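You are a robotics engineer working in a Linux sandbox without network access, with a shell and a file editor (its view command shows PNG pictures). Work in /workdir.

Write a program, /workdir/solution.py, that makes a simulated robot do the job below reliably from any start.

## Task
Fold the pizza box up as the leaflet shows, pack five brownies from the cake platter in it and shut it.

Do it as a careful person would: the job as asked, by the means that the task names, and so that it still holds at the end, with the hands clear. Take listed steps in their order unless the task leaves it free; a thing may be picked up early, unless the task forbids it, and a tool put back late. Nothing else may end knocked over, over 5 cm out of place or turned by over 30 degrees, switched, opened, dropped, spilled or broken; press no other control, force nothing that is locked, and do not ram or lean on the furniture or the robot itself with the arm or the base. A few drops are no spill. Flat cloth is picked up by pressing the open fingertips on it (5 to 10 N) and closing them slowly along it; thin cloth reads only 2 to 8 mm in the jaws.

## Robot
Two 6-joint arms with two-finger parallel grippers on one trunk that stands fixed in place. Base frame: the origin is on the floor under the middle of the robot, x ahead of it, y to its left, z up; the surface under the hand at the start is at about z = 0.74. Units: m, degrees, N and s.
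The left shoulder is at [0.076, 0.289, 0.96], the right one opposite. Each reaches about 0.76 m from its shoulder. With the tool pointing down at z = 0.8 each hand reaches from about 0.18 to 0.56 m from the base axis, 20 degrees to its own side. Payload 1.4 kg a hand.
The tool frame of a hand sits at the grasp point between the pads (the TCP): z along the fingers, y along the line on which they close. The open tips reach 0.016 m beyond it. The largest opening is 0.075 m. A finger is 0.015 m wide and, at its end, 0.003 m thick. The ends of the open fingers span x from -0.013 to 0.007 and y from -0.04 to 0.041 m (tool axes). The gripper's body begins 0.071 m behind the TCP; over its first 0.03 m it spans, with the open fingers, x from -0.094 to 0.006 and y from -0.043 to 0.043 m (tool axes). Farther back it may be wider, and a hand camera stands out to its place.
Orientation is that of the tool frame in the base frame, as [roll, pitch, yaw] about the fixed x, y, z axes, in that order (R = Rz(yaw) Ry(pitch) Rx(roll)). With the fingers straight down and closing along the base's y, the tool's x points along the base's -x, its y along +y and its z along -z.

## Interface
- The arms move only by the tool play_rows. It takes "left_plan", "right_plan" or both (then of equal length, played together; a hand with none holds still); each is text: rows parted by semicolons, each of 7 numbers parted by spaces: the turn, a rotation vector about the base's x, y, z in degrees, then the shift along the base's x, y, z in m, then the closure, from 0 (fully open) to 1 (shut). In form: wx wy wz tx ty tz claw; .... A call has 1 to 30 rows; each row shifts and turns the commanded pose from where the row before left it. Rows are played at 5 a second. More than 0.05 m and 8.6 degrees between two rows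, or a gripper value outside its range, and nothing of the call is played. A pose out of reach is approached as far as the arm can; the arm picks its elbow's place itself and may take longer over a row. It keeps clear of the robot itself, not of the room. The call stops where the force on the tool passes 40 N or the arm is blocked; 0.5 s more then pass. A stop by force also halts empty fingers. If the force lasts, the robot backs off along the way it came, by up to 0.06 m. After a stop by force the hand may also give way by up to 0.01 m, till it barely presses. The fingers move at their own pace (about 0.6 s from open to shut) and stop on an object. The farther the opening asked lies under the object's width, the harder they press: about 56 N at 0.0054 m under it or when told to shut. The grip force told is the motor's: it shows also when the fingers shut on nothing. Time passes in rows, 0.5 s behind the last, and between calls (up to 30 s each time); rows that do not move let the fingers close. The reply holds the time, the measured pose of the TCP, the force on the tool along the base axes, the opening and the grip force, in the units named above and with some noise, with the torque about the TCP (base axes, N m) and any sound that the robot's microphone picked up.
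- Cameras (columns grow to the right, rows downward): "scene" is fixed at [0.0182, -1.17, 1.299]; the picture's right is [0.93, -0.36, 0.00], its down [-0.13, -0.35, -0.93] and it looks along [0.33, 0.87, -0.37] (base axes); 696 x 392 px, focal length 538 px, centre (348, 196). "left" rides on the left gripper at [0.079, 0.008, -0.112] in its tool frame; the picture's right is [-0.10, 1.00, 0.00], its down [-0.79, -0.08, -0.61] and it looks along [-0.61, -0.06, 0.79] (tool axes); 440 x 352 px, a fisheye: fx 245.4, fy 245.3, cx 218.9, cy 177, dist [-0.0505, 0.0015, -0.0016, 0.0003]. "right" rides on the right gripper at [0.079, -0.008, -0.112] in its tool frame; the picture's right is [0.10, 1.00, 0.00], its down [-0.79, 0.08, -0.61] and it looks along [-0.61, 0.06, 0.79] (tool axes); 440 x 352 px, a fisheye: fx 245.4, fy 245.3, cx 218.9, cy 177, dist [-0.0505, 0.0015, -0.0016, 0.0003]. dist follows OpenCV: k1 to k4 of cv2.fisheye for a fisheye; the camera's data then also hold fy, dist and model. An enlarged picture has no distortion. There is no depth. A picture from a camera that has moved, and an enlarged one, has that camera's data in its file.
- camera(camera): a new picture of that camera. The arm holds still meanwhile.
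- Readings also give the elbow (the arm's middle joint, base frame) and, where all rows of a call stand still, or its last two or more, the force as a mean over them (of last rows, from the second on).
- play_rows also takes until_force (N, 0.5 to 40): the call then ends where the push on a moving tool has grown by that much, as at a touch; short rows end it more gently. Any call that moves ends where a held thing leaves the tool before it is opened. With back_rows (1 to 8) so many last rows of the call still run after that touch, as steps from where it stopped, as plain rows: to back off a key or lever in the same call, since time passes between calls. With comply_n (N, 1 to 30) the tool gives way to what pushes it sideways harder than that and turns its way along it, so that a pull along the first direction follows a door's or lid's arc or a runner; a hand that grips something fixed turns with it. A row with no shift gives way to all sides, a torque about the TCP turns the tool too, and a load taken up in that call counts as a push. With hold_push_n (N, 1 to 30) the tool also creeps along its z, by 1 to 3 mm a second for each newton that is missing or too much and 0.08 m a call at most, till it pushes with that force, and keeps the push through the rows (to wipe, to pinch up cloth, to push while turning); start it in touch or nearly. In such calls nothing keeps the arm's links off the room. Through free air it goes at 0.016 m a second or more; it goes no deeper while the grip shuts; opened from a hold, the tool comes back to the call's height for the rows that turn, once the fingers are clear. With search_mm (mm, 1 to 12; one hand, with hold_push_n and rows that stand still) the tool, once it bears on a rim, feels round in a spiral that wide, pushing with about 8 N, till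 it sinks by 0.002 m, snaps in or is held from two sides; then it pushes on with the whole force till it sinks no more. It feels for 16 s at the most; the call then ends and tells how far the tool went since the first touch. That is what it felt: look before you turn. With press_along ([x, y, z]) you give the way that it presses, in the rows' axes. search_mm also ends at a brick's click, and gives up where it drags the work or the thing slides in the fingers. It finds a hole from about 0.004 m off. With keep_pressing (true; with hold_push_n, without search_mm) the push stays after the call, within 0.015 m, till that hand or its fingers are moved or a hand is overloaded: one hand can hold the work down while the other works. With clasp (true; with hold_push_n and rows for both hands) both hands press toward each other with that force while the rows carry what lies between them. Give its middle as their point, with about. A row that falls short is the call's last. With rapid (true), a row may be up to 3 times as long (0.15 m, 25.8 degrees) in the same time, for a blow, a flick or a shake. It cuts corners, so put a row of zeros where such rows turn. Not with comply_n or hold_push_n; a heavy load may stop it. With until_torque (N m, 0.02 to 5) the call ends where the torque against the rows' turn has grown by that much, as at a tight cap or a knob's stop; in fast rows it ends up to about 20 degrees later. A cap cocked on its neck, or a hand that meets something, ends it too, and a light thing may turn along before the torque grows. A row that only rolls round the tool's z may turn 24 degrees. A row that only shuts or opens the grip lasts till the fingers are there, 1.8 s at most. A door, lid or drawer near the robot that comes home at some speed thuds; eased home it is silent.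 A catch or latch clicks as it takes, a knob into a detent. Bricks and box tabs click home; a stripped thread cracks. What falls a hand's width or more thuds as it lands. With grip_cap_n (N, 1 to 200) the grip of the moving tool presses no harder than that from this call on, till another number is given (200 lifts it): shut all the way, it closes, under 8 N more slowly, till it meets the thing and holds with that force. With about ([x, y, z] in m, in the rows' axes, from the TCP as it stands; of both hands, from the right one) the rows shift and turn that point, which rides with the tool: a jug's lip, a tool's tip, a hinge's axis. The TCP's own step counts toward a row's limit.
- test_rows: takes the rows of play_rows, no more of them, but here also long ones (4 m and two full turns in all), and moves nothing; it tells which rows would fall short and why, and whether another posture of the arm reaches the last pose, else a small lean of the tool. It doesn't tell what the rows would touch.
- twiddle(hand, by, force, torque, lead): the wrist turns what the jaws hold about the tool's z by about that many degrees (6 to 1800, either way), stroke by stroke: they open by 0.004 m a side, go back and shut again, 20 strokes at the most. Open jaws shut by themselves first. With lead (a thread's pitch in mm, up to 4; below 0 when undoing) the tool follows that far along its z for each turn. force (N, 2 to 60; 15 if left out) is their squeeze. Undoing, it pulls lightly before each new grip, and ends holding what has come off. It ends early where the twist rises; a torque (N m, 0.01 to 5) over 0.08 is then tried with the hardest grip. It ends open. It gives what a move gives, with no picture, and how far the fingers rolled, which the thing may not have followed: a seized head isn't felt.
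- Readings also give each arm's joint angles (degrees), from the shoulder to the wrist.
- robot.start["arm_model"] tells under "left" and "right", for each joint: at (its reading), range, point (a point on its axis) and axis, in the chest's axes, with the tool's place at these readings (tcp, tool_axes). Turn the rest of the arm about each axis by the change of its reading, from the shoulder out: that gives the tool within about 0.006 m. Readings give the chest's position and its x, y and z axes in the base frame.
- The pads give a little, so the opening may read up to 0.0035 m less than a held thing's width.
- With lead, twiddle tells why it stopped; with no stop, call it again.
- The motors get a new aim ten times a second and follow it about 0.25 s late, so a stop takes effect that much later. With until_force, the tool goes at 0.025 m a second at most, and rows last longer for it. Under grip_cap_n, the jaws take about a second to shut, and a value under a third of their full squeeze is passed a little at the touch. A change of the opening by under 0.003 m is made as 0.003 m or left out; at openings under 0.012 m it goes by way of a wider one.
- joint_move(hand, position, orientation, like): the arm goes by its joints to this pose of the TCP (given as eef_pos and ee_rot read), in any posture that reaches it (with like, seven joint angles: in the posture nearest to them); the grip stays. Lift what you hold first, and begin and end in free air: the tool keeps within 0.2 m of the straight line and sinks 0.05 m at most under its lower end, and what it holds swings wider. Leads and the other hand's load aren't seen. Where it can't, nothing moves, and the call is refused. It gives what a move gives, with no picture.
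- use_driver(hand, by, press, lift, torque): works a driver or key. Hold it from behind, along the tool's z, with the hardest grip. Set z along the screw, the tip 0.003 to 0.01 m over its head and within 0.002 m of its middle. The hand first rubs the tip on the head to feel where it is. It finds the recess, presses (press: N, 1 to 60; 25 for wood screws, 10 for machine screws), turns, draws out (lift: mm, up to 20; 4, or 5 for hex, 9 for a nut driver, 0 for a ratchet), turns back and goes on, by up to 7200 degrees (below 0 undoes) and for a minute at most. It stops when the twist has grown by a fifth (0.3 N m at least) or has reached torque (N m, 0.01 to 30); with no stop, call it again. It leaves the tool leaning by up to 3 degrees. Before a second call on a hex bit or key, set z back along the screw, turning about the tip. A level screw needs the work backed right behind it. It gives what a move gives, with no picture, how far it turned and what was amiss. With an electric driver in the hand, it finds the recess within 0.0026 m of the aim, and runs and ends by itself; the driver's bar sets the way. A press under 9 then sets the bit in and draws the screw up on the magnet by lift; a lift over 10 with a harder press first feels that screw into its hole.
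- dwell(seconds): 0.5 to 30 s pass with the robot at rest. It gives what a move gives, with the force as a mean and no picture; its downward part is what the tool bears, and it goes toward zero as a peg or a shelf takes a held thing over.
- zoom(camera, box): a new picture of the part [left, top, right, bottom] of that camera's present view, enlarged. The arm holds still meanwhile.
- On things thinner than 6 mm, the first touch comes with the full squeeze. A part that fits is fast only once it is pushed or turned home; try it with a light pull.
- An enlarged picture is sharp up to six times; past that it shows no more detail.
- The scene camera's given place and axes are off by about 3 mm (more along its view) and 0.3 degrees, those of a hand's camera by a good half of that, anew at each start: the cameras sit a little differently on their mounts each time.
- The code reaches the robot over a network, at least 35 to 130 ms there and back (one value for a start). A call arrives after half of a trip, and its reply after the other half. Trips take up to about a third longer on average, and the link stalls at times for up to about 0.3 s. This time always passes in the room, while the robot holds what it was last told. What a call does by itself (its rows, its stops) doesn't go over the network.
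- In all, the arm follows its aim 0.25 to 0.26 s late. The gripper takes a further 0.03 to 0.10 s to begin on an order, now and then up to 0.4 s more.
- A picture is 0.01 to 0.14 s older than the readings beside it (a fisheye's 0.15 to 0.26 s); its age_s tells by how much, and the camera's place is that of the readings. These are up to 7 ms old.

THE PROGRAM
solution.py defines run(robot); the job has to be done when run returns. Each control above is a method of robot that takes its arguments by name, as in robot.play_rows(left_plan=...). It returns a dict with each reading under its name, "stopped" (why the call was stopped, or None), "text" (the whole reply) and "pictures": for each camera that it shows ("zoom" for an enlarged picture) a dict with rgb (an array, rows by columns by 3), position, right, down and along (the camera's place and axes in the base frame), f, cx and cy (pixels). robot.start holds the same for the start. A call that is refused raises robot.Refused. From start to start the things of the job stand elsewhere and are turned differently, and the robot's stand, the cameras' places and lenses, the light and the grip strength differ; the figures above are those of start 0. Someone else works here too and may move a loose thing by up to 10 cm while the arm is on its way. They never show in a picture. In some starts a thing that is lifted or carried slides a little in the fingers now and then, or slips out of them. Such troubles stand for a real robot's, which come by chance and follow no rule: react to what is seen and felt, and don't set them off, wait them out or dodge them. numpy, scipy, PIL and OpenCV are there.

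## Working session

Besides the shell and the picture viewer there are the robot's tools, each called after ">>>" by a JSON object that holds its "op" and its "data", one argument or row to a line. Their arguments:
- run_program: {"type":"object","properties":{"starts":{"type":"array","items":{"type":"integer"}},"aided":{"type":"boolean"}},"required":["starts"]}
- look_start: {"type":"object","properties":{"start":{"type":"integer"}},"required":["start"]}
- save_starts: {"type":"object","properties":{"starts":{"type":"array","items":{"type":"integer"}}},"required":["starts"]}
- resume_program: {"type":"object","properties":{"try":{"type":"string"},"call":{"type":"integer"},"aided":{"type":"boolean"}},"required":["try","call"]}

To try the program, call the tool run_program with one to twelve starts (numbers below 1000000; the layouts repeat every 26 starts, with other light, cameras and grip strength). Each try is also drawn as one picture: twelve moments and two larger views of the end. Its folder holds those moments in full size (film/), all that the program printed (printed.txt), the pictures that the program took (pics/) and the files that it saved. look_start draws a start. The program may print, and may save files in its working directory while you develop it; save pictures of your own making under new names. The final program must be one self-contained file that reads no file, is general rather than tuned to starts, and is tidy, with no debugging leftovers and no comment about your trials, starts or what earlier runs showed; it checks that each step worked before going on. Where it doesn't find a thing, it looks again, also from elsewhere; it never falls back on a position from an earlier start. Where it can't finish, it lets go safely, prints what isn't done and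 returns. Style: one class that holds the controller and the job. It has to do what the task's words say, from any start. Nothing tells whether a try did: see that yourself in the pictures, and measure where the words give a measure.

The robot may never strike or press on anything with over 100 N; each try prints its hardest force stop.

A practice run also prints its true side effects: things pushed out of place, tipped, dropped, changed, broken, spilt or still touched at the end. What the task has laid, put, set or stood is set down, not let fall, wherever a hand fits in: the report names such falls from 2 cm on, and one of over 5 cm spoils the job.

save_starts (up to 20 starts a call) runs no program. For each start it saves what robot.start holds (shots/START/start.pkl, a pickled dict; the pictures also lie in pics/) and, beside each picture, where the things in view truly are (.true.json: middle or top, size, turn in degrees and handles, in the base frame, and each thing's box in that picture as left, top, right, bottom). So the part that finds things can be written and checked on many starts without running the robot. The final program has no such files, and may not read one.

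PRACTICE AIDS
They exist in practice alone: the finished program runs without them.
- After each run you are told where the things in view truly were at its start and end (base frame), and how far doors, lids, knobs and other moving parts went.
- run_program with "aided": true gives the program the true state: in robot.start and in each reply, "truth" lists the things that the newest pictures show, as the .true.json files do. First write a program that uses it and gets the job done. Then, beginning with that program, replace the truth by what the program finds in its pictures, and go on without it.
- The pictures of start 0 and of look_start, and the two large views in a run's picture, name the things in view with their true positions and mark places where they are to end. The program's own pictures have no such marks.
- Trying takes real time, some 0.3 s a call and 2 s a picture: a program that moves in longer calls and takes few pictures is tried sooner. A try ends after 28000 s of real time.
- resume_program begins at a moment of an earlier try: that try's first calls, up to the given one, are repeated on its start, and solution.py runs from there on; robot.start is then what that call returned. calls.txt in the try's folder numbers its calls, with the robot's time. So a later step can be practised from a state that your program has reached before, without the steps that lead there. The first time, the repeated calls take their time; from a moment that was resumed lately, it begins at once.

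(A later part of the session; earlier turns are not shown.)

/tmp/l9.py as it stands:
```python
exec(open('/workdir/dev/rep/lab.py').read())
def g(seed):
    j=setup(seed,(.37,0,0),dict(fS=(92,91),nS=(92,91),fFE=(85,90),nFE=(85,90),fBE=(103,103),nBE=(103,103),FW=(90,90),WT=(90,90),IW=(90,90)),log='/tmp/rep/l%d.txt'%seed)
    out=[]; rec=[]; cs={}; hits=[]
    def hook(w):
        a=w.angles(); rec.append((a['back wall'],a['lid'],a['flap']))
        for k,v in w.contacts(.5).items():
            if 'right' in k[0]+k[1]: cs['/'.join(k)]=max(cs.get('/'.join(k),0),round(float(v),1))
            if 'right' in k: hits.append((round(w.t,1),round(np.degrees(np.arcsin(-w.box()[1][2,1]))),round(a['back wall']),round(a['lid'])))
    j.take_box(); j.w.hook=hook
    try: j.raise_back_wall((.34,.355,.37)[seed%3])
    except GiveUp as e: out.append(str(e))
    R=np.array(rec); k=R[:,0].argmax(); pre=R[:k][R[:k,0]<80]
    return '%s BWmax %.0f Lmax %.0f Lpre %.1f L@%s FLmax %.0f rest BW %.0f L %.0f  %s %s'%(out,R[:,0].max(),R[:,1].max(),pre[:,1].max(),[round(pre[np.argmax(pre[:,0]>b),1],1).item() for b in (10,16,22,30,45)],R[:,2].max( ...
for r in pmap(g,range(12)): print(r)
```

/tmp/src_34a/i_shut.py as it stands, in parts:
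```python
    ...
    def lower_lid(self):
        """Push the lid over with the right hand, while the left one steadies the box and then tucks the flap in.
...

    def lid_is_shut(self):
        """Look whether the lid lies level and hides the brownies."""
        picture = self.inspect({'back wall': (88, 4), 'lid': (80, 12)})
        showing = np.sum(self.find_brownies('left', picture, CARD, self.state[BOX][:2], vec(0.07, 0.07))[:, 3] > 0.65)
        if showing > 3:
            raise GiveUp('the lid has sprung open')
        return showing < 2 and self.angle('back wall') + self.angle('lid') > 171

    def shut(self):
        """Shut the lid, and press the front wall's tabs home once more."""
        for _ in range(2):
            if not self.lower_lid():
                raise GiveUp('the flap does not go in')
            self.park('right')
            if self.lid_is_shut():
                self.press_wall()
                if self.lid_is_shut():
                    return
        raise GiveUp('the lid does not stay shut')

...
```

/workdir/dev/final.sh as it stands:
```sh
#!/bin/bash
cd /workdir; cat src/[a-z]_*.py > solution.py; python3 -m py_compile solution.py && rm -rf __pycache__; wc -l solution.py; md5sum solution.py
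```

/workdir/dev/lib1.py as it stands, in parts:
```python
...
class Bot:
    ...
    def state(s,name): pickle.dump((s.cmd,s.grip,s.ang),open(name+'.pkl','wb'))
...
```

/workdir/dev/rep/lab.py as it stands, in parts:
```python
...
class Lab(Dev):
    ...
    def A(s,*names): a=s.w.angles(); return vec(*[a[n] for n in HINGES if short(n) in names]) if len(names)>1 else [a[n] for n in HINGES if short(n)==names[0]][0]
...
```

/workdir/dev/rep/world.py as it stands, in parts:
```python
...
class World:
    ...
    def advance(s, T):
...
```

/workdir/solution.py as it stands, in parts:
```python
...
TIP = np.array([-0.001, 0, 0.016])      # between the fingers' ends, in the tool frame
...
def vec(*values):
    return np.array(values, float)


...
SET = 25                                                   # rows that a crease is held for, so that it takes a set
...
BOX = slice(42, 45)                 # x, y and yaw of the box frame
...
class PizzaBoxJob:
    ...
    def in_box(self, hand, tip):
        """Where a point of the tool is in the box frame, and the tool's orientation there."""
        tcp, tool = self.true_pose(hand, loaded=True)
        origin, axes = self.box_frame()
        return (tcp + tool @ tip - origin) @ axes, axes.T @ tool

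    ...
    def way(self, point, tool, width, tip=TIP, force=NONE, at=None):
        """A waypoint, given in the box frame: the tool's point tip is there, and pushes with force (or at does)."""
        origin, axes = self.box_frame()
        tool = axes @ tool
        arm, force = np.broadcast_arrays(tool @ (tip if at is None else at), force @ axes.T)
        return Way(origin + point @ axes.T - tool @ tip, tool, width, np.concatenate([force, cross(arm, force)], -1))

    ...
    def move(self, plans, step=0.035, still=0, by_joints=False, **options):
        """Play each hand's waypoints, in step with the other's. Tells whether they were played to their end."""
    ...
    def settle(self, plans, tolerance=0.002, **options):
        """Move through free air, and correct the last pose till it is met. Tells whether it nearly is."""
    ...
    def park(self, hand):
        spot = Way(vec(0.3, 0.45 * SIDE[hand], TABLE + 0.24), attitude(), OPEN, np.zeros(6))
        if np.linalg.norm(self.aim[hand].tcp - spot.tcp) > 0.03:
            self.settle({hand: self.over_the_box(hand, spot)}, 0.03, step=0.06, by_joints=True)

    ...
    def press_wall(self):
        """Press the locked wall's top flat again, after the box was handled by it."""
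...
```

>>> {"op": "resume_program", "data": {
  "try": "105_start125",
  "call": 477,
  "aided": true
}}

```text
start 125: the program ran to its end; ended at 1136 s after 14 calls; force stops 0; side effects: none; picture: runs/107_start125/film.png
truly, at the start (base frame, m): pizza box middle [0.449, -0.026, 0.741], turned -179.0 degrees; brownie middle [0.664, -0.017, 0.757], turned -92.0 degrees; pizza box inside top [0.449, -0.028, 0.743], turned -179.0 degrees; brownie middle [0.666, 0.06, 0.757], turned -87.0 degrees; brownie middle [0.665, -0.25, 0.757], turned -87.0 degrees; brownie middle [0.665, -0.095, 0.757], turned -91.0 degrees; brownie middle [0.666, -0.172, 0.757], turned -88.0 degrees; pizza box right back ear middle [0.328, -0.154, 0.741], turned to 0.0 degrees (shut 90.0, open 0.0); pizza box right front ear middle [0.326, 0.1, 0.741], turned to -0.0 degrees (shut 90.0, open 0.0); pizza box right side middle [0.327, -0.028, 0.741], turned to 0.0 degrees (shut 90.0, open 0.0); pizza box right lid wing middle [0.339, -0.28, 0.741], turned to 0.0 degrees (shut 90.0, open 0.0); pizza box back wall middle [0.45, -0.154, 0.741], turned to -0.0 degrees (shut 90.0, open 0.0); pizza box front wall middle [0.448, 0.101, 0.741], turned to -0.0 degrees (shut 90.0, open 0.0); pizza box wall top middle [0.447, 0.13, 0.741], turned to -0.0 degrees (shut 90.0, open 0.0); pizza box lid middle [0.451, -0.276, 0.741], turned to 0.0 degrees (shut 90.0, open 0.0); pizza box inner wall middle [0.447, 0.158, 0.741], turned to 0.0 degrees (shut 90.0, open 0.0)
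truly, at the end (base frame, m): pizza box wall top middle [0.368, 0.249, 0.793], turned to 89.1 degrees (shut 90.0, open 0.0); pizza box lid flap middle [0.368, 0.241, 0.782], turned to 90.0 degrees (shut 90.0, open 0.0); pizza box front wall middle [0.368, 0.252, 0.767], turned to 89.4 degrees (shut 90.0, open 0.0); pizza box lid middle [0.367, 0.143, 0.798], turned to 89.0 degrees (shut 90.0, open 0.0); pizza box right lid wing middle [0.276, 0.149, 0.778], turned to 92.9 degrees (shut 90.0, open 0.0); pizza box right side middle [0.271, 0.151, 0.767], turned to 89.9 degrees (shut 90.0, open 0.0); pizza box left side middle [0.463, 0.15, 0.767], turned to 90.4 degrees (shut 90.0, open 0.0)
truly, parts that move: pizza box right back ear turns from 90 (shut) to 0 (open) degrees: 0 at the start, 0 to 0 on the way, 0 at the end; pizza box right front ear turns from 90 (shut) to 0 (open) degrees: -0 at the start, -0 to -0 on the way, -0 at the end; pizza box right side turns from 90 (shut) to 0 (open) degrees: 0 at the start, 0 to 89.9 on the way, 89.9 at the end; pizza box right lid wing turns from 90 (shut) to 0 (open) degrees: 0 at the start, 0 to 92.9 on the way, 92.9 at the end; pizza box back wall turns from 90 (shut) to 0 (open) degrees: -0 at the start, -0 to -0 on the way, -0 at the end; pizza box front wall turns from 90 (shut) to 0 (open) degrees: -0 at the start, -0 to 89.4 on the way, 89.4 at the end; pizza box wall top turns from 90 (shut) to 0 (open) degrees: -0 at the start, -0 to 89.1 on the way, 89.1 at the end; pizza box lid turns from 90 (shut) to 0 (open) degrees: 0 at the start, 0 to 89 on the way, 89 at the end
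9, 0.793], 'moves': 'turns', 'axis': [1.0, -0.01, 0.0], 'pivot': [0.368, 0.253, 0.792], 'now': 89.1, 'shut_open': [90.0, 0.0]}
{'name': 'pizza box lid', 'centre': [0.367, 0.143, 0.798], 'moves': 'turns', 'axis': [-1.0, 0.01, 0.0], 'pivot': [0.366, 0.047, 0.792], 'now': 89.0, 'shut_open': [90.0, 0.0]}
after 20 s
{'name': 'pizza box wall top', 'centre': [0.368, 0.249, 0.793], 'moves': 'turns', 'axis': [1.0, -0.01, 0.0], 'pivot': [0.368, 0.253, 0.792], 'now': 89.1, 'shut_open': [90.0, 0.0]}
{'name': 'pizza box lid', 'centre': [0.367, 0.143, 0.798], 'moves': 'turns', 'axis': [-1.0, 0.01, 0.0], 'pivot': [0.366, 0.047, 0.792], 'now': 89.0, 'shut_open': [90.0, 0.0]}
after 40 s
{'name': 'pizza box wall top', 'centre': [0.368, 0.249, 0.793], 'moves': 'turns', 'axis': [1.0, -0.01, 0.0], 'pivot': [0.368, 0.253, 0.792], 'now': 89.1, 'shut_open': [90.0, 0.0]}
{'name': 'pizza box lid', 'centre': [0.367, 0.143, 0.798], 'moves': 'turns', 'axis': [-1.0, 0.01, 0.0], 'pivot': [0.366, 0.047, 0.792], 'now': 89.0, 'shut_open': [90.0, 0.0]}
after 60 s
{'name': 'pizza box wall top', 'centre': [0.368, 0.249, 0.793], 'moves': 'turns', 'axis': [1.0, -0.01, 0.0], 'pivot': [0.368, 0.253, 0.792], 'now': 89.1, 'shut_open': [90.0, 0.0]}
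{'name': 'pizza box lid', 'centre': [0.367, 0.143, 0.798], 'moves': 'turns', 'axis': [-1.0, 0.01, 0.0], 'pivot': [0.366, 0.047, 0.792], 'now': 89.0, 'shut_open': [90.0, 0.0]}
after 80 s
{'name': 'pizza box wall top', 'centre': [0.368, 0.249, 0.793], 'moves': 'turns', 'axis': [1.0, -0.01, 0.0], 'pivot': [0.368, 0.253, 0.792], 'now': 89.1, 'shut_open': [90.0, 0.0]}
{'name': 'pizza box lid', 'centre': [0.367, 0.143, 0.798], 'moves': 'turns', 'axis': [-1.0, 0.01, 0.0], 'pivot': [0.366, 0.047, 0.792], 'now': 89.0, 'shut_open': [90.0, 0.0]}
after 100 s
{'name': 'pizza box wall top', 'centre': [0.368, 0.249, 0.793], 'moves': 'turns', 'axis': [1.0, -0.01, 0.0], 'pivot': [0.368, 0.253, 0.792], 'now': 89.1, 'shut_open': [90.0, 0.0]}
{'name': 'pizza box lid', 'centre': [0.367, 0.143, 0.798], 'moves': 'turns', 'axis': [-1.0, 0.01, 0.0], 'pivot': [0.366, 0.047, 0.792], 'now': 89.0, 'shut_open': [90.0, 0.0]}
after 120 s
{'name': 'pizza box wall top', 'centre': [0.368, 0.249, 0.793], 'moves': 'turns', 'axis': [1.0, -0.01, 0.0], 'pivot': [0.368, 0.253, 0.792], 'now': 89.1, 'shut_open': [90.0, 0.0]}
{'name': 'pizza box lid', 'centre': [0.367, 0.143, 0.798], 'moves': 'turns', 'axis': [-1.0, 0.01, 0.0], 'pivot': [0.366, 0.047, 0.792], 'now': 89.0, 'shut_open': [90.0, 0.0]}
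```

```bash
cd /workdir; cp /tmp/final_v2.py solution.py; md5sum solution.py; d=$(ls -dt runs/*_start125 | head -1); echo $d; cat $d/printed.txt | cut -c1-330
```

```text
3489fcf9f9050f18383aa73efecaae24  solution.py
runs/107_start125
after 0 s
{'name': 'pizza box wall top', 'centre': [0.368, 0.249, 0.793], 'moves': 'turns', 'axis': [1.0, -0.01, 0.0], 'pivot': [0.368, 0.253, 0.792], 'now': 89.1, 'shut_open': [90.0, 0.0]}
{'name': 'pizza box lid', 'centre': [0.367, 0.143, 0.798], 'moves': 'turns', 'axis': [-1.0, 0.01, 0.0], 'pivot': [0.366, 0.047, 0.792], 'now': 89.0, 'shut_open': [90.0, 0.0]}
after 20 s
{'name': 'pizza box wall top', 'centre': [0.368, 0.249, 0.793], 'moves': 'turns', 'axis': [1.0, -0.01, 0.0], 'pivot': [0.368, 0.253, 0.792], 'now': 89.1, 'shut_open': [90.0, 0.0]}
{'name': 'pizza box lid', 'centre': [0.367, 0.143, 0.798], 'moves': 'turns', 'axis': [-1.0, 0.01, 0.0], 'pivot': [0.366, 0.047, 0.792], 'now': 89.0, 'shut_open': [90.0, 0.0]}
after 40 s
{'name': 'pizza box wall top', 'centre': [0.368, 0.249, 0.793], 'moves': 'turns', 'axis': [1.0, -0.01, 0.0], 'pivot': [0.368, 0.253, 0.792], 'now': 89.1, 'shut_open': [90.0, 0.0]}
{'name': 'pizza box lid', 'centre': [0.367, 0.143, 0.798], 'moves': 'turns', 'axis': [-1.0, 0.01, 0.0], 'pivot': [0.366, 0.047, 0.792], 'now': 89.0, 'shut_open': [90.0, 0.0]}
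after 60 s
{'name': 'pizza box wall top', 'centre': [0.368, 0.249, 0.793], 'moves': 'turns', 'axis': [1.0, -0.01, 0.0], 'pivot': [0.368, 0.253, 0.792], 'now': 89.1, 'shut_open': [90.0, 0.0]}
{'name': 'pizza box lid', 'centre': [0.367, 0.143, 0.798], 'moves': 'turns', 'axis': [-1.0, 0.01, 0.0], 'pivot': [0.366, 0.047, 0.792], 'now': 89.0, 'shut_open': [90.0, 0.0]}
after 80 s
{'name': 'pizza box wall top', 'centre': [0.368, 0.249, 0.793], 'moves': 'turns', 'axis': [1.0, -0.01, 0.0], 'pivot': [0.368, 0.253, 0.792], 'now': 89.1, 'shut_open': [90.0, 0.0]}
{'name': 'pizza box lid', 'centre': [0.367, 0.143, 0.798], 'moves': 'turns', 'axis': [-1.0, 0.01, 0.0], 'pivot': [0.366, 0.047, 0.792], 'now': 89.0, 'shut_open': [90.0, 0.0]}
after 100 s
{'name': 'pizza box wall top', 'centre': [0.368, 0.249, 0.793], 'moves': 'turns', 'axis': [1.0, -0.01, 0.0], 'pivot': [0.368, 0.253, 0.792], 'now': 89.1, 'shut_open': [90.0, 0.0]}
{'name': 'pizza box lid', 'centre': [0.367, 0.143, 0.798], 'moves': 'turns', 'axis': [-1.0, 0.01, 0.0], 'pivot': [0.366, 0.047, 0.792], 'now': 89.0, 'shut_open': [90.0, 0.0]}
after 120 s
{'name': 'pizza box wall top', 'centre': [0.368, 0.249, 0.793], 'moves': 'turns', 'axis': [1.0, -0.01, 0.0], 'pivot': [0.368, 0.253, 0.792], 'now': 89.1, 'shut_open': [90.0, 0.0]}
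{'name': 'pizza box lid', 'centre': [0.367, 0.143, 0.798], 'moves': 'turns', 'axis': [-1.0, 0.01, 0.0], 'pivot': [0.366, 0.047, 0.792], 'now': 89.0, 'shut_open': [90.0, 0.0]}
```

```bash
cd /workdir; grep -n "def press_phases" -B2 -A14 src/f_wall.py; grep -n "press_wall" src/*.py; grep -n "def way" -A10 src/*.py; grep -n "def settle" -A32 src/c_move.py;  grep -n "def move" -A48 src/c_move.py; grep -n "def in_box" -A8 src/*.py; grep -n "def inspect" -A22 src/*.py; grep -n "^SET\|^TIP\|^def attitude" -A3 src/a_head.py
```

```text
116-        self.move({'left': [heel(28, 18, 10), heel(30, 20), heel(30, 27), heel(44, 27, pitch=-14)]}, step=0.02, grip_cap_n=200)
117-
118:    def press_phases(self, across, yaw):
119-        """Waypoints to come over the locked wall with the shut fingers' ends across it, to lean on it, and to thrust."""
120-        def at(up, press=0):
121-            return self.way(vec(across, 0.099 - 0.002 * sin(yaw), 0.054 + up), attitude(yaw), 0, force=-press * Z)
122-
123-        return [at(0.04), at(0.012), at(0), at(0, 8), at(0, 30), at(-0.021, 40)]
124-
125-    def press_wall(self):
126-        """Press the locked wall's top flat again, after the box was handled by it."""
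127-        choice = self.easiest([Choice(60 * abs(across), 'left', partial(self.press_phases, across, yaw))
128-                               for across, yaw in product((0, 0.03, 0.06, -0.03), (90, -90))], False)
129-        self.glide('left', choice.phases()[0])
130-        self.observe('left', self.snap('left'))
131-        above, near, *down, thrust = choice.phases()
132-        self.settle({'left': [near]}, 0.002)
src/f_wall.py:125:    def press_wall(self):
src/g_lid.py:177:        self.press_wall()
src/i_shut.py:91:                self.press_wall()
src/c_move.py:34:    def way(self, point, tool, width, tip=TIP, force=NONE, at=None):
src/c_move.py-35-        """A waypoint, given in the box frame: the tool's point tip is there, and pushes with force (or at does)."""
src/c_move.py-36-        origin, axes = self.box_frame()
src/c_move.py-37-        tool = axes @ tool
src/c_move.py-38-        arm, force = np.broadcast_arrays(tool @ (tip if at is None else at), force @ axes.T)
src/c_move.py-39-        return Way(origin + point @ axes.T - tool @ tip, tool, width, np.concatenate([force, cross(arm, force)], -1))
src/c_move.py-40-
src/c_move.py-41-    def carried(self, way, place):
src/c_move.py-42-        """The waypoint as it would be if the box stood at this place (x, y, yaw)."""
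src/c_move.py-43-        swing = spin((place[..., 2:] - self.state[BOX][2]) * Z)
src/c_move.py-44-        return Way(place * [1, 1, 0] + TABLE * Z + apply(swing, way.tcp - self.box_frame()[0]), swing @ way.tool, way.width,
173:    def settle(self, plans, tolerance=0.002, **options):
174-        """Move through free air, and correct the last pose till it is met. Tells whether it nearly is."""
175-        for _ in range(3):
176-            if self.move(plans, still=1, **options):
177-                for hand, ways in plans.items():
178-                    self.rebase(hand, ways[-1].width)
179-            miss = max(self.miss(hand, ways[-1]) for hand, ways in plans.items())
180-            if miss < tolerance:
181-                break
182-            plans, options = {hand: ways[-1:] for hand, ways in plans.items()}, {}
183-        return miss < max(tolerance, 0.005)
184-
185-    def crease(self, hand, ways, step):
186-        """Bend a panel along waypoints and keep it bent till its crease has set, also if the arm is stopped on the way."""
187-        for _ in range(2):
188-            if self.move({hand: ways}, step, SET):
189-                return
190-            ways = ways[np.argmin([self.miss(hand, way) for way in ways]):]
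191-        self.move({hand: [self.aim[hand]]}, still=SET)
192-
193-    def glide(self, hand, way, tolerance=0.02):
194-        """Travel to a waypoint in free air, over the top of the box. The other hand is parked first, if it is idle."""
195-        if OTHER[hand] not in self.bracing and not (self.holding and hand == 'right'):
196-            self.park(OTHER[hand])
197-        return self.settle({hand: self.over_the_box(hand, way)}, tolerance, step=0.06, by_joints=True)
198-
199-    def over_the_box(self, hand, way):
200-        height = TABLE + max(0.045 + self.rim()[:, 2].max(), 0.075)
201-        return [lifted(end, max(height - end.tcp[2], 0)) for end in (self.aim[hand], way) if end.tcp[2] < height - 0.01] + [way]
202-
203-    def park(self, hand):
204-        spot = Way(vec(0.3, 0.45 * SIDE[hand], TABLE + 0.24), attitude(), OPEN, np.zeros(6))
205-        if np.linalg.norm(self.aim[hand].tcp - spot.tcp) > 0.03:
111:    def move(self, plans, step=0.035, still=0, by_joints=False, **options):
112-        """Play each hand's waypoints, in step with the other's. Tells whether they were played to their end."""
113-        rows, legs = [], []
114-        last = max(map(len, plans.values())) - 1
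115-        for leg in range(last + 1):
116-            ends = {hand: ways[min(leg, len(ways) - 1)] for hand, ways in plans.items()}
117-            count = max(self.row_count(hand, end, step, by_joints) for hand, end in ends.items())
118-            easing = [count - 0.25] * bool(still and leg == last)
119-            for share in np.r_[1:count, easing, count] / count:
120-                row = np.array([self.row(hand, end, share, by_joints) for hand, end in ends.items()])
121-                size = max(np.linalg.norm(row[:, :3], axis=1).max() / 8.5, np.linalg.norm(row[:, 3:6], axis=1).max() / 0.049)
122-                parts = int(size / (3 if by_joints else 1)) + 1
123-                rows += [row / ([parts] * 6 + [1])] * parts
124-                legs += [leg] * parts
125-            self.aim.update(ends)
126-        rows = np.array(rows + [rows[-1] * ([0] * 6 + [1])] * still)
127-        if still:                                          # the fingers answer sooner than the arm
128-            rows[1:, :, 6] = rows[:-1, :, 6].copy()
129-        for first in range(0, len(rows), 30):
130-            texts = {hand + '_plan': ';'.join(' '.join('%.5f' % value for value in row) for row in rows[first:first + 30, number])
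131-                     for number, hand in enumerate(plans)}
132-            self.reading = self.robot.play_rows(**texts, **options, **({'rapid': True} if by_joints else {}))
133-            self.clicks += self.reading['text'].count('click')
134-            stopped, short = self.reading['stopped'], re.search(r'out of reach[^(]*\(row (\d+)', self.reading['text'])
135-            if stopped:
136-                self.recover(plans)
137-                for hand in plans:                         # an arm that stalls in free air, stretched out, is kept more bent
138-                    if by_joints and 'blocked;' in stopped and self.joints[hand][2] < 1:
139-                        self.least_bend[hand] = 18
140-                slipped = re.search(r'row (\d+).*held thing left', stopped)
141-                leg = legs[min(first + int(slipped.group(1)), len(legs)) - 1] if slipped else None
142-                return bool(slipped) and self.move({hand: ways[min(leg, len(ways) - 1):] for hand, ways in plans.items()},
143-                                                   step, still, by_joints, **options)
144-            if short:
145-                for number, hand in enumerate(plans):
146-                    self.take_back(hand, rows[first + int(short.group(1)) - 1:, number])
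147-                return False
148-        return True
149-
150-    def take_back(self, hand, rows):
151-        """Strike from the record of a hand's command the rows that were not played: all but a part of the first."""
152-        told = re.search(hand + r' hand out of reach(.*?)short by ([\d.]+) m and ([\d.]+) deg', self.reading['text'])
153-        lacking = np.hypot(float(told.group(2)), 0.002 * float(told.group(3))) if told else 0
154-        rows[0] *= lacking / max(np.linalg.norm(rows[0, :6] * np.repeat([0.002, 1], 3)), lacking, 1e-6)
155-        self.shy[hand] = min(self.shy[hand] + 0.001 * bool(told and 'meet the robot' in told.group(1)), 0.006)
156-        (tcp, tool), held = self.command[hand], self.aim[hand]
157-        for row in rows[::-1]:
158-            tcp, tool = tcp - row[3:6], spin(-np.radians(row[:3])) @ tool
159-        self.rebase(hand, held.width)
src/b_see.py:73:    def in_box(self, hand, tip):
src/b_see.py-74-        """Where a point of the tool is in the box frame, and the tool's orientation there."""
src/b_see.py-75-        tcp, tool = self.true_pose(hand, loaded=True)
src/b_see.py-76-        origin, axes = self.box_frame()
src/b_see.py-77-        return (tcp + tool @ tip - origin) @ axes, axes.T @ tool
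src/b_see.py-78-
src/b_see.py-79-    def angle(self, hinge):
src/b_see.py-80-        return np.degrees(self.state[FOLDS][HINGES.index(hinge)])
src/b_see.py-81-
src/e_two.py:245:    def inspect(self, guesses):
src/e_two.py-246-        """Look at the whole box from above, and measure the hinges that have a guess (angle, spread) anew."""
src/e_two.py-247-        self.let_go()
src/e_two.py-248-        self.glide('left', self.way(vec(0, 0.13, 0.15), attitude(-80), OPEN))
src/e_two.py-249-        for hinge, guess in guesses.items():
src/e_two.py-250-            self.expect(hinge, *guess)
src/e_two.py-251-        picture = self.look('left')
src/e_two.py-252-        for hinge in guesses:
src/e_two.py-253-            if self.doubt(hinge) > 5:
src/e_two.py-254-                self.expect(hinge, self.angle(hinge), 4.5)
src/e_two.py-255-        return picture
25:TIP = np.array([-0.001, 0, 0.016])      # between the fingers' ends, in the tool frame
26-HEEL = np.array([-0.094, 0, -0.071])    # the corner of the gripper's body that is opposite to the camera
27-FINGER = np.array([[x, y, z] for z, xs, ys in ((0.018, (-0.012, 0.009), (-0.002, 0.005)), (-0.06, (-0.06, 0.009), (-0.002, 0.025)))
28-                   for x in xs for y in ys])          # the corners of a wedge that holds a finger
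--
74:def attitude(yaw=0, pitch=0, roll=0):
75-    """Tool pointing down. At yaw 0 it closes along Y, with its camera toward -X; pitch swings the tips to +X."""
76-    return turn(Z, yaw) @ turn(Y, -pitch) @ turn(X, roll) @ np.diag([-1.0, 1.0, -1.0])
77-
--
220:SET = 25                                                   # rows that a crease is held for, so that it takes a set
221-SIDE_PUSH = 158, 13                                        # how far and how hard the sides are pushed
222-EAR_PUSH = {'back': 164, 'front': 128, 'again': 168}       # how far the ears are pushed; they spring back about half way
223-# The roll of the front wall, in steps: a fingertip's y and z, the tool's lean, the opening, the push and the lift that it
```

```bash
cd /workdir; cat dev/mk.sh; cat /tmp/e.py | head -60; ls dev; cat /tmp/l8.py | head -70
```

```text
#!/bin/bash
cd /workdir; cat src/[a-y]_*.py dev/wrap.py $1 > solution.py; cp solution.py /tmp/job.py; python3 -m py_compile solution.py && rm -rf __pycache__
class Exp(Dev):
    def FINGERTIP(s, h): return -s.width(h) / 2 * Y * (h == 'left' and s.stage == 4)
    def roll(s):
        s.rolls = getattr(s, 'rolls', 0) + 1
        if s.rolls > 3: raise GiveUp('three rolls failed')
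        r = super().roll(); s.mark('roll'); return r
def run(robot): main(robot, lambda j: j.go(), retire=True, cls=Exp)
arm_arm.pkl
cal1.pkl
cal1.py
cal2.py
cal20.pkl
cal3.py
ev.py
exp0.py
fake.py
final.sh
flap.py
kin0.py
ko.py
ko2.py
ko3.py
leaflet.png
lg.sh
lib0.py
lib1.py
lib2.py
mk.sh
mont.py
old
ov.py
pin.py
pin2.py
pinch0.py
pst.py
pw.py
rep
rv.py
show.py
snap.py
stat.py
stitch.py
strokes.py
sub.py
tab.py
top.png
trace.py
v3.py
vev.py
vis0.py
wl.py
wrap.py
exec(open('/workdir/dev/rep/lab.py').read())
class L(Lab):
    dy=dz=dr=0
    def leave_box(s,*a):
        super().leave_box(*a); s.state[BOX][1]+=s.DY; 
    def in_front(s,*st):
        w=super().in_front(*st); return {'left':[x._replace(tcp=x.tcp+s.dz*Z) for x in w['left']]}
    def lid_way(s,across,pitch,raised,bent,*a,**k):
        return super().lid_way(across,pitch,raised,bent+s.dr*(60<bent<70),*a,**k)
    def tuck_flap(s,*a):
        s.tries=getattr(s,'tries',0)+1; s.L0=s.A('L'); return super().tuck_flap(*a)
def f(seed,dy,dz,dr,mu=1.1):
    j=setup(seed,(.35,.12,0),dict(fS=(92,91),nS=(92,91),fFE=(85,90),nFE=(85,90),fBE=(95,95),nBE=(95,95),FW=(90,90),WT=(90,90),IW=(90,90),BW=(39,39),fW=(93,93),nW=(93,93),FL=(78,78)),cls=L,log='/tmp/rep/s%d_%d_%d_%d.txt'%(seed,dy,dz,dr),mu_pad=mu)
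    w=j.w; j.DY=dy/1e3; j.dz=dz/1e3; j.dr=dr
    for i in range(5):
        a=w.m.jnt_qposadr[w.m.body('b%d'%i).jntadr[0]]; w.d.qpos[a:a+7]=.35+j.SLOTS[i][0],.12+j.SLOTS[i][2],.7535,1,0,0,0
    w.advance(.3); t=time.time()
    try: j.lower_lid(); j.park('right'); w.advance(3)
    except Exception: return traceback.format_exc()[-600:]
    return '%d dy%d dz%d dr%d tries %d L0 %.0f '%(seed,dy,dz,dr,j.tries,j.L0)+' '.join('%s%.0f'%(short(n),a) for n,a in j.w.angles().items() if short(n) in ('BW','L','FL','fW','nW'))+' t%.0f real%.0f'%(j.w.t,time.time()-t)+str((w.place()*[1e3,1e3,1]).round())
if __name__=='__main__':
  for r in pmap(f,[(1,0,0,0)]+[(s,dy,dz,dr) for s in (4,) for dy in (-6,6) for dz in (-5,6) for dr in (-4,5)]): print(r)
```

```bash
cd /workdir; python3 - <<'E'
p='src/i_shut.py'; s=open(p).read()
s=s.replace('''    def lid_is_shut(self):''','''    def press_lid(self):
        """With the left fingers as they stand over the front wall, press the lid's front edge down level with it."""
        tip, tool = self.in_box('left', TIP)
        above, near, *down = [self.way(vec(tip[0], 0.062, 0.054 + up), tool, 0, force=-press * Z)
                              for up, press in ((0.04, 0), (0.014, 0), (0, 2), (0, 6))]
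        self.settle({'left': [above, near]}, 0.003)
        self.move({'left': down}, step=0.008, still=SET)
        self.settle({'left': [near, above]}, 0.03, step=0.02)

    def lid_is_shut(self):''')
s=s.replace('''                self.press_wall()
                if self''','''                self.press_wall()
                self.press_lid()
                if self''')
s=s.replace('''"""Shut the lid, and press the front wall's tabs home once more."""''','''"""Shut the lid, and press the front wall's tabs and the lid home once more."""''')
open(p,'w').write(s)
s=open('/tmp/l8.py').read()
s=s.replace("try: j.lower_lid(); j.park('right'); w.advance(3)","""try:
        j.lower_lid(); j.park('right'); w.advance(1); hist=[]
        rec=lambda: hist.append('/'.join('%.1f'%j.A(n) for n in ('BW','L','WT')))
        rec(); j.state[BOX][1]-=j.DY; j.press_wall(); rec(); j.press_lid(); w.advance(3); rec()""")
s=s.replace("return '%d dy%d","return ' '.join(hist)+' | '+'%d dy%d").replace("[(1,0,0,0)]+[(s,dy,dz,dr) for s in (4,) for dy in (-6,6) for dz in (-5,6) for dr in (-4,5)]","[(s,0,0,0) for s in range(1,7)]")
open('/tmp/l9.py','w').write(s)
E
head -20 dev/rep/lab.py; dev/mk.sh /tmp/e.py; cp /tmp/final_v2.py solution.py; time python3 /tmp/l9.py
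```

```text
# stage experiments in the replica, with an oracle in place of the pictures
import sys,os,time,io; os.environ['OMP_NUM_THREADS']=os.environ['OPENBLAS_NUM_THREADS']='1'
sys.path[:0]=['/workdir/dev/rep','/tmp']
import world, job, multiprocessing as mp
from job import *
cv2.setNumThreads(1); os.makedirs('/tmp/rep/x',exist_ok=True); os.chdir('/tmp/rep/x')
class Lab(Dev):
    NOISE=1.0; ANGLE=2.0
    def keep(s): pass
    def learn_fingertips(s,*a): pass
    def snap(s,hand): s.reading={**s.reading,**s.robot.camera(camera=hand)}; return s.reading['pictures'][hand]
    def observe(s,hand,picture):
        if not s.w.blind: return super().observe(hand,picture)
        w,r=s.w,s.rng; o,R=w.box(); p=w.place(); tilt=np.arcsin(-R[2,1]); s.reset(TILT,tilt if s.state[TILT] else 0,0.01*(s.state[TILT]>0))
        o=o+R@(0.103*Y)-turn(Z,p[2])@(0.103*Y)
        s.reset(BOX,vec(*o[:2],np.radians(p[2]))+(s.bias+r.normal(size=3)*.6)*vec(.0012,.0012,.006)*s.NOISE,[.001,.001,.005])
        for h,a in w.angles().items():
            if s.doubt(h)>1 or abs(a-s.angle(h))>5: s.expect(h,a+r.normal()*s.ANGLE*(abs(a)>3),2)
        s.sighted.add(hand); s.say(s.head(),'SEE'); return True
    def jump(s,hand,way):
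89.1/90.5/88.3 89.0/90.6/88.9 89.3/90.4/88.3 | 1 dy0 dz0 dr0 tries 1 L0 69 BW89 L90 FL89 fW93 nW93 t86 real7[351. 147.   0.]
88.7/90.6/88.1 88.7/90.6/88.8 89.3/90.3/88.4 | 2 dy0 dz0 dr0 tries 1 L0 66 BW89 L90 FL89 fW93 nW93 t84 real7[350. 150.   1.]
89.2/90.4/88.1 89.2/90.4/88.8 89.6/90.2/88.2 | 3 dy0 dz0 dr0 tries 1 L0 67 BW90 L90 FL89 fW93 nW93 t93 real8[350. 153.   1.]
88.8/90.5/88.3 88.1/90.5/89.1 88.7/90.5/88.8 | 4 dy0 dz0 dr0 tries 1 L0 67 BW89 L91 FL89 fW93 nW93 t86 real7[357. 147.   0.]
88.9/90.6/88.3 88.7/90.6/88.9 89.2/90.4/88.5 | 5 dy0 dz0 dr0 tries 1 L0 68 BW89 L90 FL89 fW93 nW93 t88 real7[348. 148.   0.]
89.0/90.4/88.2 89.0/90.4/88.8 89.5/90.2/88.3 | 6 dy0 dz0 dr0 tries 1 L0 65 BW89 L90 FL89 fW93 nW93 t89 real7[354. 153.   0.]
real	0m22.072s
user	0m42.505s
sys	0m0.163s
```

```bash
cd /workdir; dev/final.sh; cp solution.py /tmp/final_v3.py; rm -rf /tmp/src_34b; cp -r src /tmp/src_34b
```

```text
1977 solution.py
fc48cd57cbc704f9c14d0362f2a0fab3  solution.py
```

>>> {"op": "run_program", "data": {
  "starts": [128,129,130,131,132,133,134,135,136,137,138,139],
  "aided": false
}}

```text
start 128: the program ran to its end; ended at 944 s after 453 calls; force stops 6, the hardest at 49 N; side effects: none; picture: runs/108_start128/film.png
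truly, at the start (base frame, m): pizza box middle [0.446, -0.017, 0.741], turned 164.0 degrees; brownie middle [0.666, 0.06, 0.757], turned -87.0 degrees; pizza box inside top [0.446, -0.019, 0.743], turned 164.0 degrees; brownie middle [0.666, -0.172, 0.757], turned -88.0 degrees; brownie middle [0.665, -0.095, 0.757], turned -91.0 degrees; brownie middle [0.664, -0.017, 0.757], turned -92.0 degrees; brownie middle [0.665, -0.25, 0.757], turned -87.0 degrees; pizza box right side middle [0.329, 0.017, 0.741], turned to 0.0 degrees (shut 90.0, open 0.0); pizza box right front ear middle [0.364, 0.139, 0.741], turned to -0.0 degrees (shut 90.0, open 0.0); pizza box right back ear middle [0.294, -0.105, 0.741], turned to 0.0 degrees (shut 90.0, open 0.0); pizza box lid flap middle [0.344, -0.369, 0.741], turned to 0.0 degrees (shut 90.0, open 0.0); pizza box front wall middle [0.481, 0.105, 0.741], turned to -0.0 degrees (shut 90.0, open 0.0); pizza box wall top middle [0.489, 0.133, 0.741], turned to -0.0 degrees (shut 90.0, open 0.0); pizza box inner wall middle [0.497, 0.16, 0.741], turned to 0.0 degrees (shut 90.0, open 0.0); pizza box back wall middle [0.411, -0.139, 0.741], turned to -0.0 degrees (shut 90.0, open 0.0); pizza box right lid wing middle [0.268, -0.229, 0.741], turned to 0.0 degrees (shut 90.0, open 0.0)
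truly, at the end (base frame, m): pizza box wall top middle [0.36, 0.255, 0.793], turned to 88.5 degrees (shut 90.0, open 0.0); pizza box front wall middle [0.36, 0.258, 0.767], turned to 89.4 degrees (shut 90.0, open 0.0); pizza box inner wall middle [0.36, 0.251, 0.768], turned to 90.7 degrees (shut 90.0, open 0.0); pizza box lid flap middle [0.36, 0.247, 0.765], turned to 86.2 degrees (shut 90.0, open 0.0); pizza box lid middle [0.36, 0.15, 0.789], turned to 93.7 degrees (shut 90.0, open 0.0); pizza box right side middle [0.264, 0.156, 0.767], turned to 90.4 degrees (shut 90.0, open 0.0); pizza box right lid wing middle [0.269, 0.153, 0.769], turned to 93.1 degrees (shut 90.0, open 0.0); pizza box left side middle [0.456, 0.156, 0.767], turned to 90.6 degrees (shut 90.0, open 0.0)
truly, parts that move: pizza box right side turns from 90 (shut) to 0 (open) degrees: 0 at the start, 0 to 160.3 on the way, 90.4 at the end; pizza box right front ear turns from 90 (shut) to 0 (open) degrees: -0 at the start, -76.4 to 135.8 on the way, 89.6 at the end; pizza box right back ear turns from 90 (shut) to 0 (open) degrees: 0 at the start, -76.4 to 172 on the way, 102.6 at the end; pizza box lid flap turns from 90 (shut) to 0 (open) degrees: 0 at the start, -26.1 to 133.9 on the way, 86.2 at the end; pizza box front wall turns from 90 (shut) to 0 (open) degrees: -0 at the start, -0.1 to 90.6 on the way, 89.4 at the end; pizza box wall top turns from 90 (shut) to 0 (open) degrees: -0 at the start, -1.2 to 89.8 on the way, 88.5 at the end; pizza box inner wall turns from 90 (shut) to 0 (open) degrees: 0 at the start, 0 to 140.1 on the way, 90.7 at the end; pizza box back wall turns from 90 (shut) to 0 (open) degrees: -0 at the start, -1.6 to 24.1 on the way, 24.1 at the end

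start 129: the program ran to its end; ended at 886 s after 418 calls; force stops 5, the hardest at 49 N; side effects: none; picture: runs/108_start129/film.png
truly, at the start (base frame, m): pizza box middle [0.44, -0.189, 0.741], turned -170.0 degrees; brownie middle [0.666, -0.222, 0.757], turned -88.0 degrees; pizza box inside top [0.44, -0.19, 0.743], turned -170.0 degrees; brownie middle [0.665, -0.3, 0.757], turned -87.0 degrees; brownie middle [0.665, -0.145, 0.757], turned -91.0 degrees; brownie middle [0.666, 0.01, 0.757], turned -87.0 degrees; brownie middle [0.664, -0.067, 0.757], turned -92.0 degrees; pizza box right back ear middle [0.343, -0.335, 0.741], turned to 0.0 degrees (shut 90.0, open 0.0); pizza box right side middle [0.32, -0.211, 0.741], turned to 0.0 degrees (shut 90.0, open 0.0); pizza box back wall middle [0.463, -0.314, 0.741], turned to -0.0 degrees (shut 90.0, open 0.0); pizza box right lid wing middle [0.375, -0.457, 0.741], turned to 0.0 degrees (shut 90.0, open 0.0); pizza box lid middle [0.485, -0.434, 0.741], turned to 0.0 degrees (shut 90.0, open 0.0); pizza box right front ear middle [0.297, -0.085, 0.741], turned to -0.0 degrees (shut 90.0, open 0.0); pizza box left back ear middle [0.583, -0.291, 0.741], turned to 0.0 degrees (shut 90.0, open 0.0); pizza box front wall middle [0.417, -0.063, 0.741], turned to -0.0 degrees (shut 90.0, open 0.0); pizza box left side middle [0.56, -0.167, 0.741], turned to 0.0 degrees (shut 90.0, open 0.0)
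truly, at the end (base frame, m): pizza box wall top middle [0.372, 0.251, 0.793], turned to 85.1 degrees (shut 90.0, open 0.0); pizza box front wall middle [0.372, 0.254, 0.767], turned to 89.5 degrees (shut 90.0, open 0.0); pizza box inner wall middle [0.372, 0.247, 0.768], turned to 94.0 degrees (shut 90.0, open 0.0); pizza box lid flap middle [0.372, 0.243, 0.765], turned to 86.2 degrees (shut 90.0, open 0.0); pizza box right side middle [0.274, 0.154, 0.767], turned to 90.1 degrees (shut 90.0, open 0.0); pizza box lid middle [0.37, 0.146, 0.789], turned to 93.7 degrees (shut 90.0, open 0.0); pizza box right lid wing middle [0.279, 0.15, 0.769], turned to 93.0 degrees (shut 90.0, open 0.0); pizza box left side middle [0.466, 0.151, 0.767], turned to 90.6 degrees (shut 90.0, open 0.0)
truly, parts that move: pizza box right back ear turns from 90 (shut) to 0 (open) degrees: 0 at the start, -76.4 to 172 on the way, 95.7 at the end; pizza box right side turns from 90 (shut) to 0 (open) degrees: 0 at the start, 0 to 160.3 on the way, 90.1 at the end; pizza box back wall turns from 90 (shut) to 0 (open) degrees: -0 at the start, -0.2 to 26.9 on the way, 26.5 at the end; pizza box right lid wing turns from 90 (shut) to 0 (open) degrees: 0 at the start, 0 to 157.7 on the way, 93 at the end; pizza box lid turns from 90 (shut) to 0 (open) degrees: 0 at the start, -2.4 to 93.7 on the way, 93.7 at the end; pizza box right front ear turns from 90 (shut) to 0 (open) degrees: -0 at the start, -76.4 to 138 on the way, 89.6 at the end; pizza box left back ear turns from 90 (shut) to 0 (open) degrees: 0 at the start, -78.3 to 172 on the way, 102.7 at the end; pizza box front wall turns from 90 (shut) to 0 (open) degrees: -0 at the start, -0.1 to 90.7 on the way, 89.5 at the end

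start 130: the program ran to its end; ended at 964 s after 451 calls; force stops 5, the hardest at 48 N; side effects: none; picture: runs/108_start130/film.png
truly, at the start (base frame, m): pizza box middle [0.428, -0.04, 0.741], turned -177.0 degrees; brownie middle [0.615, -0.2, 0.757], turned -87.0 degrees; pizza box inside top [0.428, -0.041, 0.743], turned -177.0 degrees; brownie middle [0.616, -0.122, 0.757], turned -88.0 degrees; brownie middle [0.614, 0.033, 0.757], turned -92.0 degrees; brownie middle [0.616, 0.11, 0.757], turned -87.0 degrees; brownie middle [0.615, -0.045, 0.757], turned -91.0 degrees; pizza box right front ear middle [0.299, 0.081, 0.741], turned to -0.0 degrees (shut 90.0, open 0.0); pizza box front wall middle [0.421, 0.088, 0.741], turned to -0.0 degrees (shut 90.0, open 0.0); pizza box wall top middle [0.42, 0.116, 0.741], turned to -0.0 degrees (shut 90.0, open 0.0); pizza box inner wall middle [0.418, 0.145, 0.741], turned to 0.0 degrees (shut 90.0, open 0.0); pizza box right side middle [0.306, -0.046, 0.741], turned to 0.0 degrees (shut 90.0, open 0.0); pizza box right back ear middle [0.313, -0.173, 0.741], turned to 0.0 degrees (shut 90.0, open 0.0); pizza box back wall middle [0.435, -0.167, 0.741], turned to -0.0 degrees (shut 90.0, open 0.0); pizza box right lid wing middle [0.33, -0.298, 0.741], turned to 0.0 degrees (shut 90.0, open 0.0); pizza box left front ear middle [0.543, 0.094, 0.741], turned to -0.0 degrees (shut 90.0, open 0.0)
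truly, at the end (base frame, m): pizza box wall top middle [0.353, 0.251, 0.793], turned to 88.8 degrees (shut 90.0, open 0.0); pizza box front wall middle [0.353, 0.254, 0.767], turned to 89.4 degrees (shut 90.0, open 0.0); pizza box inner wall middle [0.353, 0.247, 0.768], turned to 90.4 degrees (shut 90.0, open 0.0); pizza box lid flap middle [0.353, 0.243, 0.765], turned to 86.2 degrees (shut 90.0, open 0.0); pizza box lid middle [0.352, 0.146, 0.789], turned to 93.7 degrees (shut 90.0, open 0.0); pizza box right side middle [0.256, 0.153, 0.767], turned to 90.3 degrees (shut 90.0, open 0.0); pizza box right lid wing middle [0.261, 0.15, 0.769], turned to 93.4 degrees (shut 90.0, open 0.0); pizza box left side middle [0.448, 0.151, 0.767], turned to 90.6 degrees (shut 90.0, open 0.0)
truly, parts that move: pizza box right front ear turns from 90 (shut) to 0 (open) degrees: -0 at the start, -76.6 to 135.6 on the way, 89.6 at the end; pizza box front wall turns from 90 (shut) to 0 (open) degrees: -0 at the start, -0.1 to 90.7 on the way, 89.4 at the end; pizza box wall top turns from 90 (shut) to 0 (open) degrees: -0 at the start, -0.1 to 90.3 on the way, 88.8 at the end; pizza box inner wall turns from 90 (shut) to 0 (open) degrees: 0 at the start, 0 to 139.7 on the way, 90.4 at the end; pizza box right side turns from 90 (shut) to 0 (open) degrees: 0 at the start, 0 to 160.4 on the way, 90.3 at the end; pizza box right back ear turns from 90 (shut) to 0 (open) degrees: 0 at the start, -76.6 to 172 on the way, 102.4 at the end; pizza box back wall turns from 90 (shut) to 0 (open) degrees: -0 at the start, -0.7 to 90.9 on the way, 88.7 at the end; pizza box right lid wing turns from 90 (shut) to 0 (open) degrees: 0 at the start, 0 to 158.9 on the way, 93.4 at the end

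start 131: the program ran to its end; ended at 890 s after 429 calls; force stops 4, the hardest at 45 N; side effects: none; picture: runs/108_start131/film.png
truly, at the start (base frame, m): pizza box middle [0.325, -0.022, 0.741], turned 175.0 degrees; brownie middle [0.565, 0.005, 0.757], turned -91.0 degrees; pizza box inside top [0.325, -0.024, 0.743], turned 175.0 degrees; brownie middle [0.564, 0.083, 0.757], turned -92.0 degrees; brownie middle [0.566, -0.072, 0.757], turned -88.0 degrees; brownie middle [0.566, 0.16, 0.757], turned -87.0 degrees; brownie middle [0.565, -0.15, 0.757], turned -87.0 degrees; pizza box back wall middle [0.314, -0.149, 0.741], turned to -0.0 degrees (shut 90.0, open 0.0); pizza box right back ear middle [0.193, -0.138, 0.741], turned to 0.0 degrees (shut 90.0, open 0.0); pizza box inner wall middle [0.341, 0.162, 0.741], turned to 0.0 degrees (shut 90.0, open 0.0); pizza box wall top middle [0.338, 0.133, 0.741], turned to -0.0 degrees (shut 90.0, open 0.0); pizza box right side middle [0.203, -0.012, 0.741], turned to 0.0 degrees (shut 90.0, open 0.0); pizza box front wall middle [0.336, 0.105, 0.741], turned to -0.0 degrees (shut 90.0, open 0.0); pizza box right front ear middle [0.214, 0.115, 0.741], turned to -0.0 degrees (shut 90.0, open 0.0); pizza box lid middle [0.304, -0.27, 0.741], turned to 0.0 degrees (shut 90.0, open 0.0); pizza box right lid wing middle [0.192, -0.264, 0.741], turned to 0.0 degrees (shut 90.0, open 0.0)
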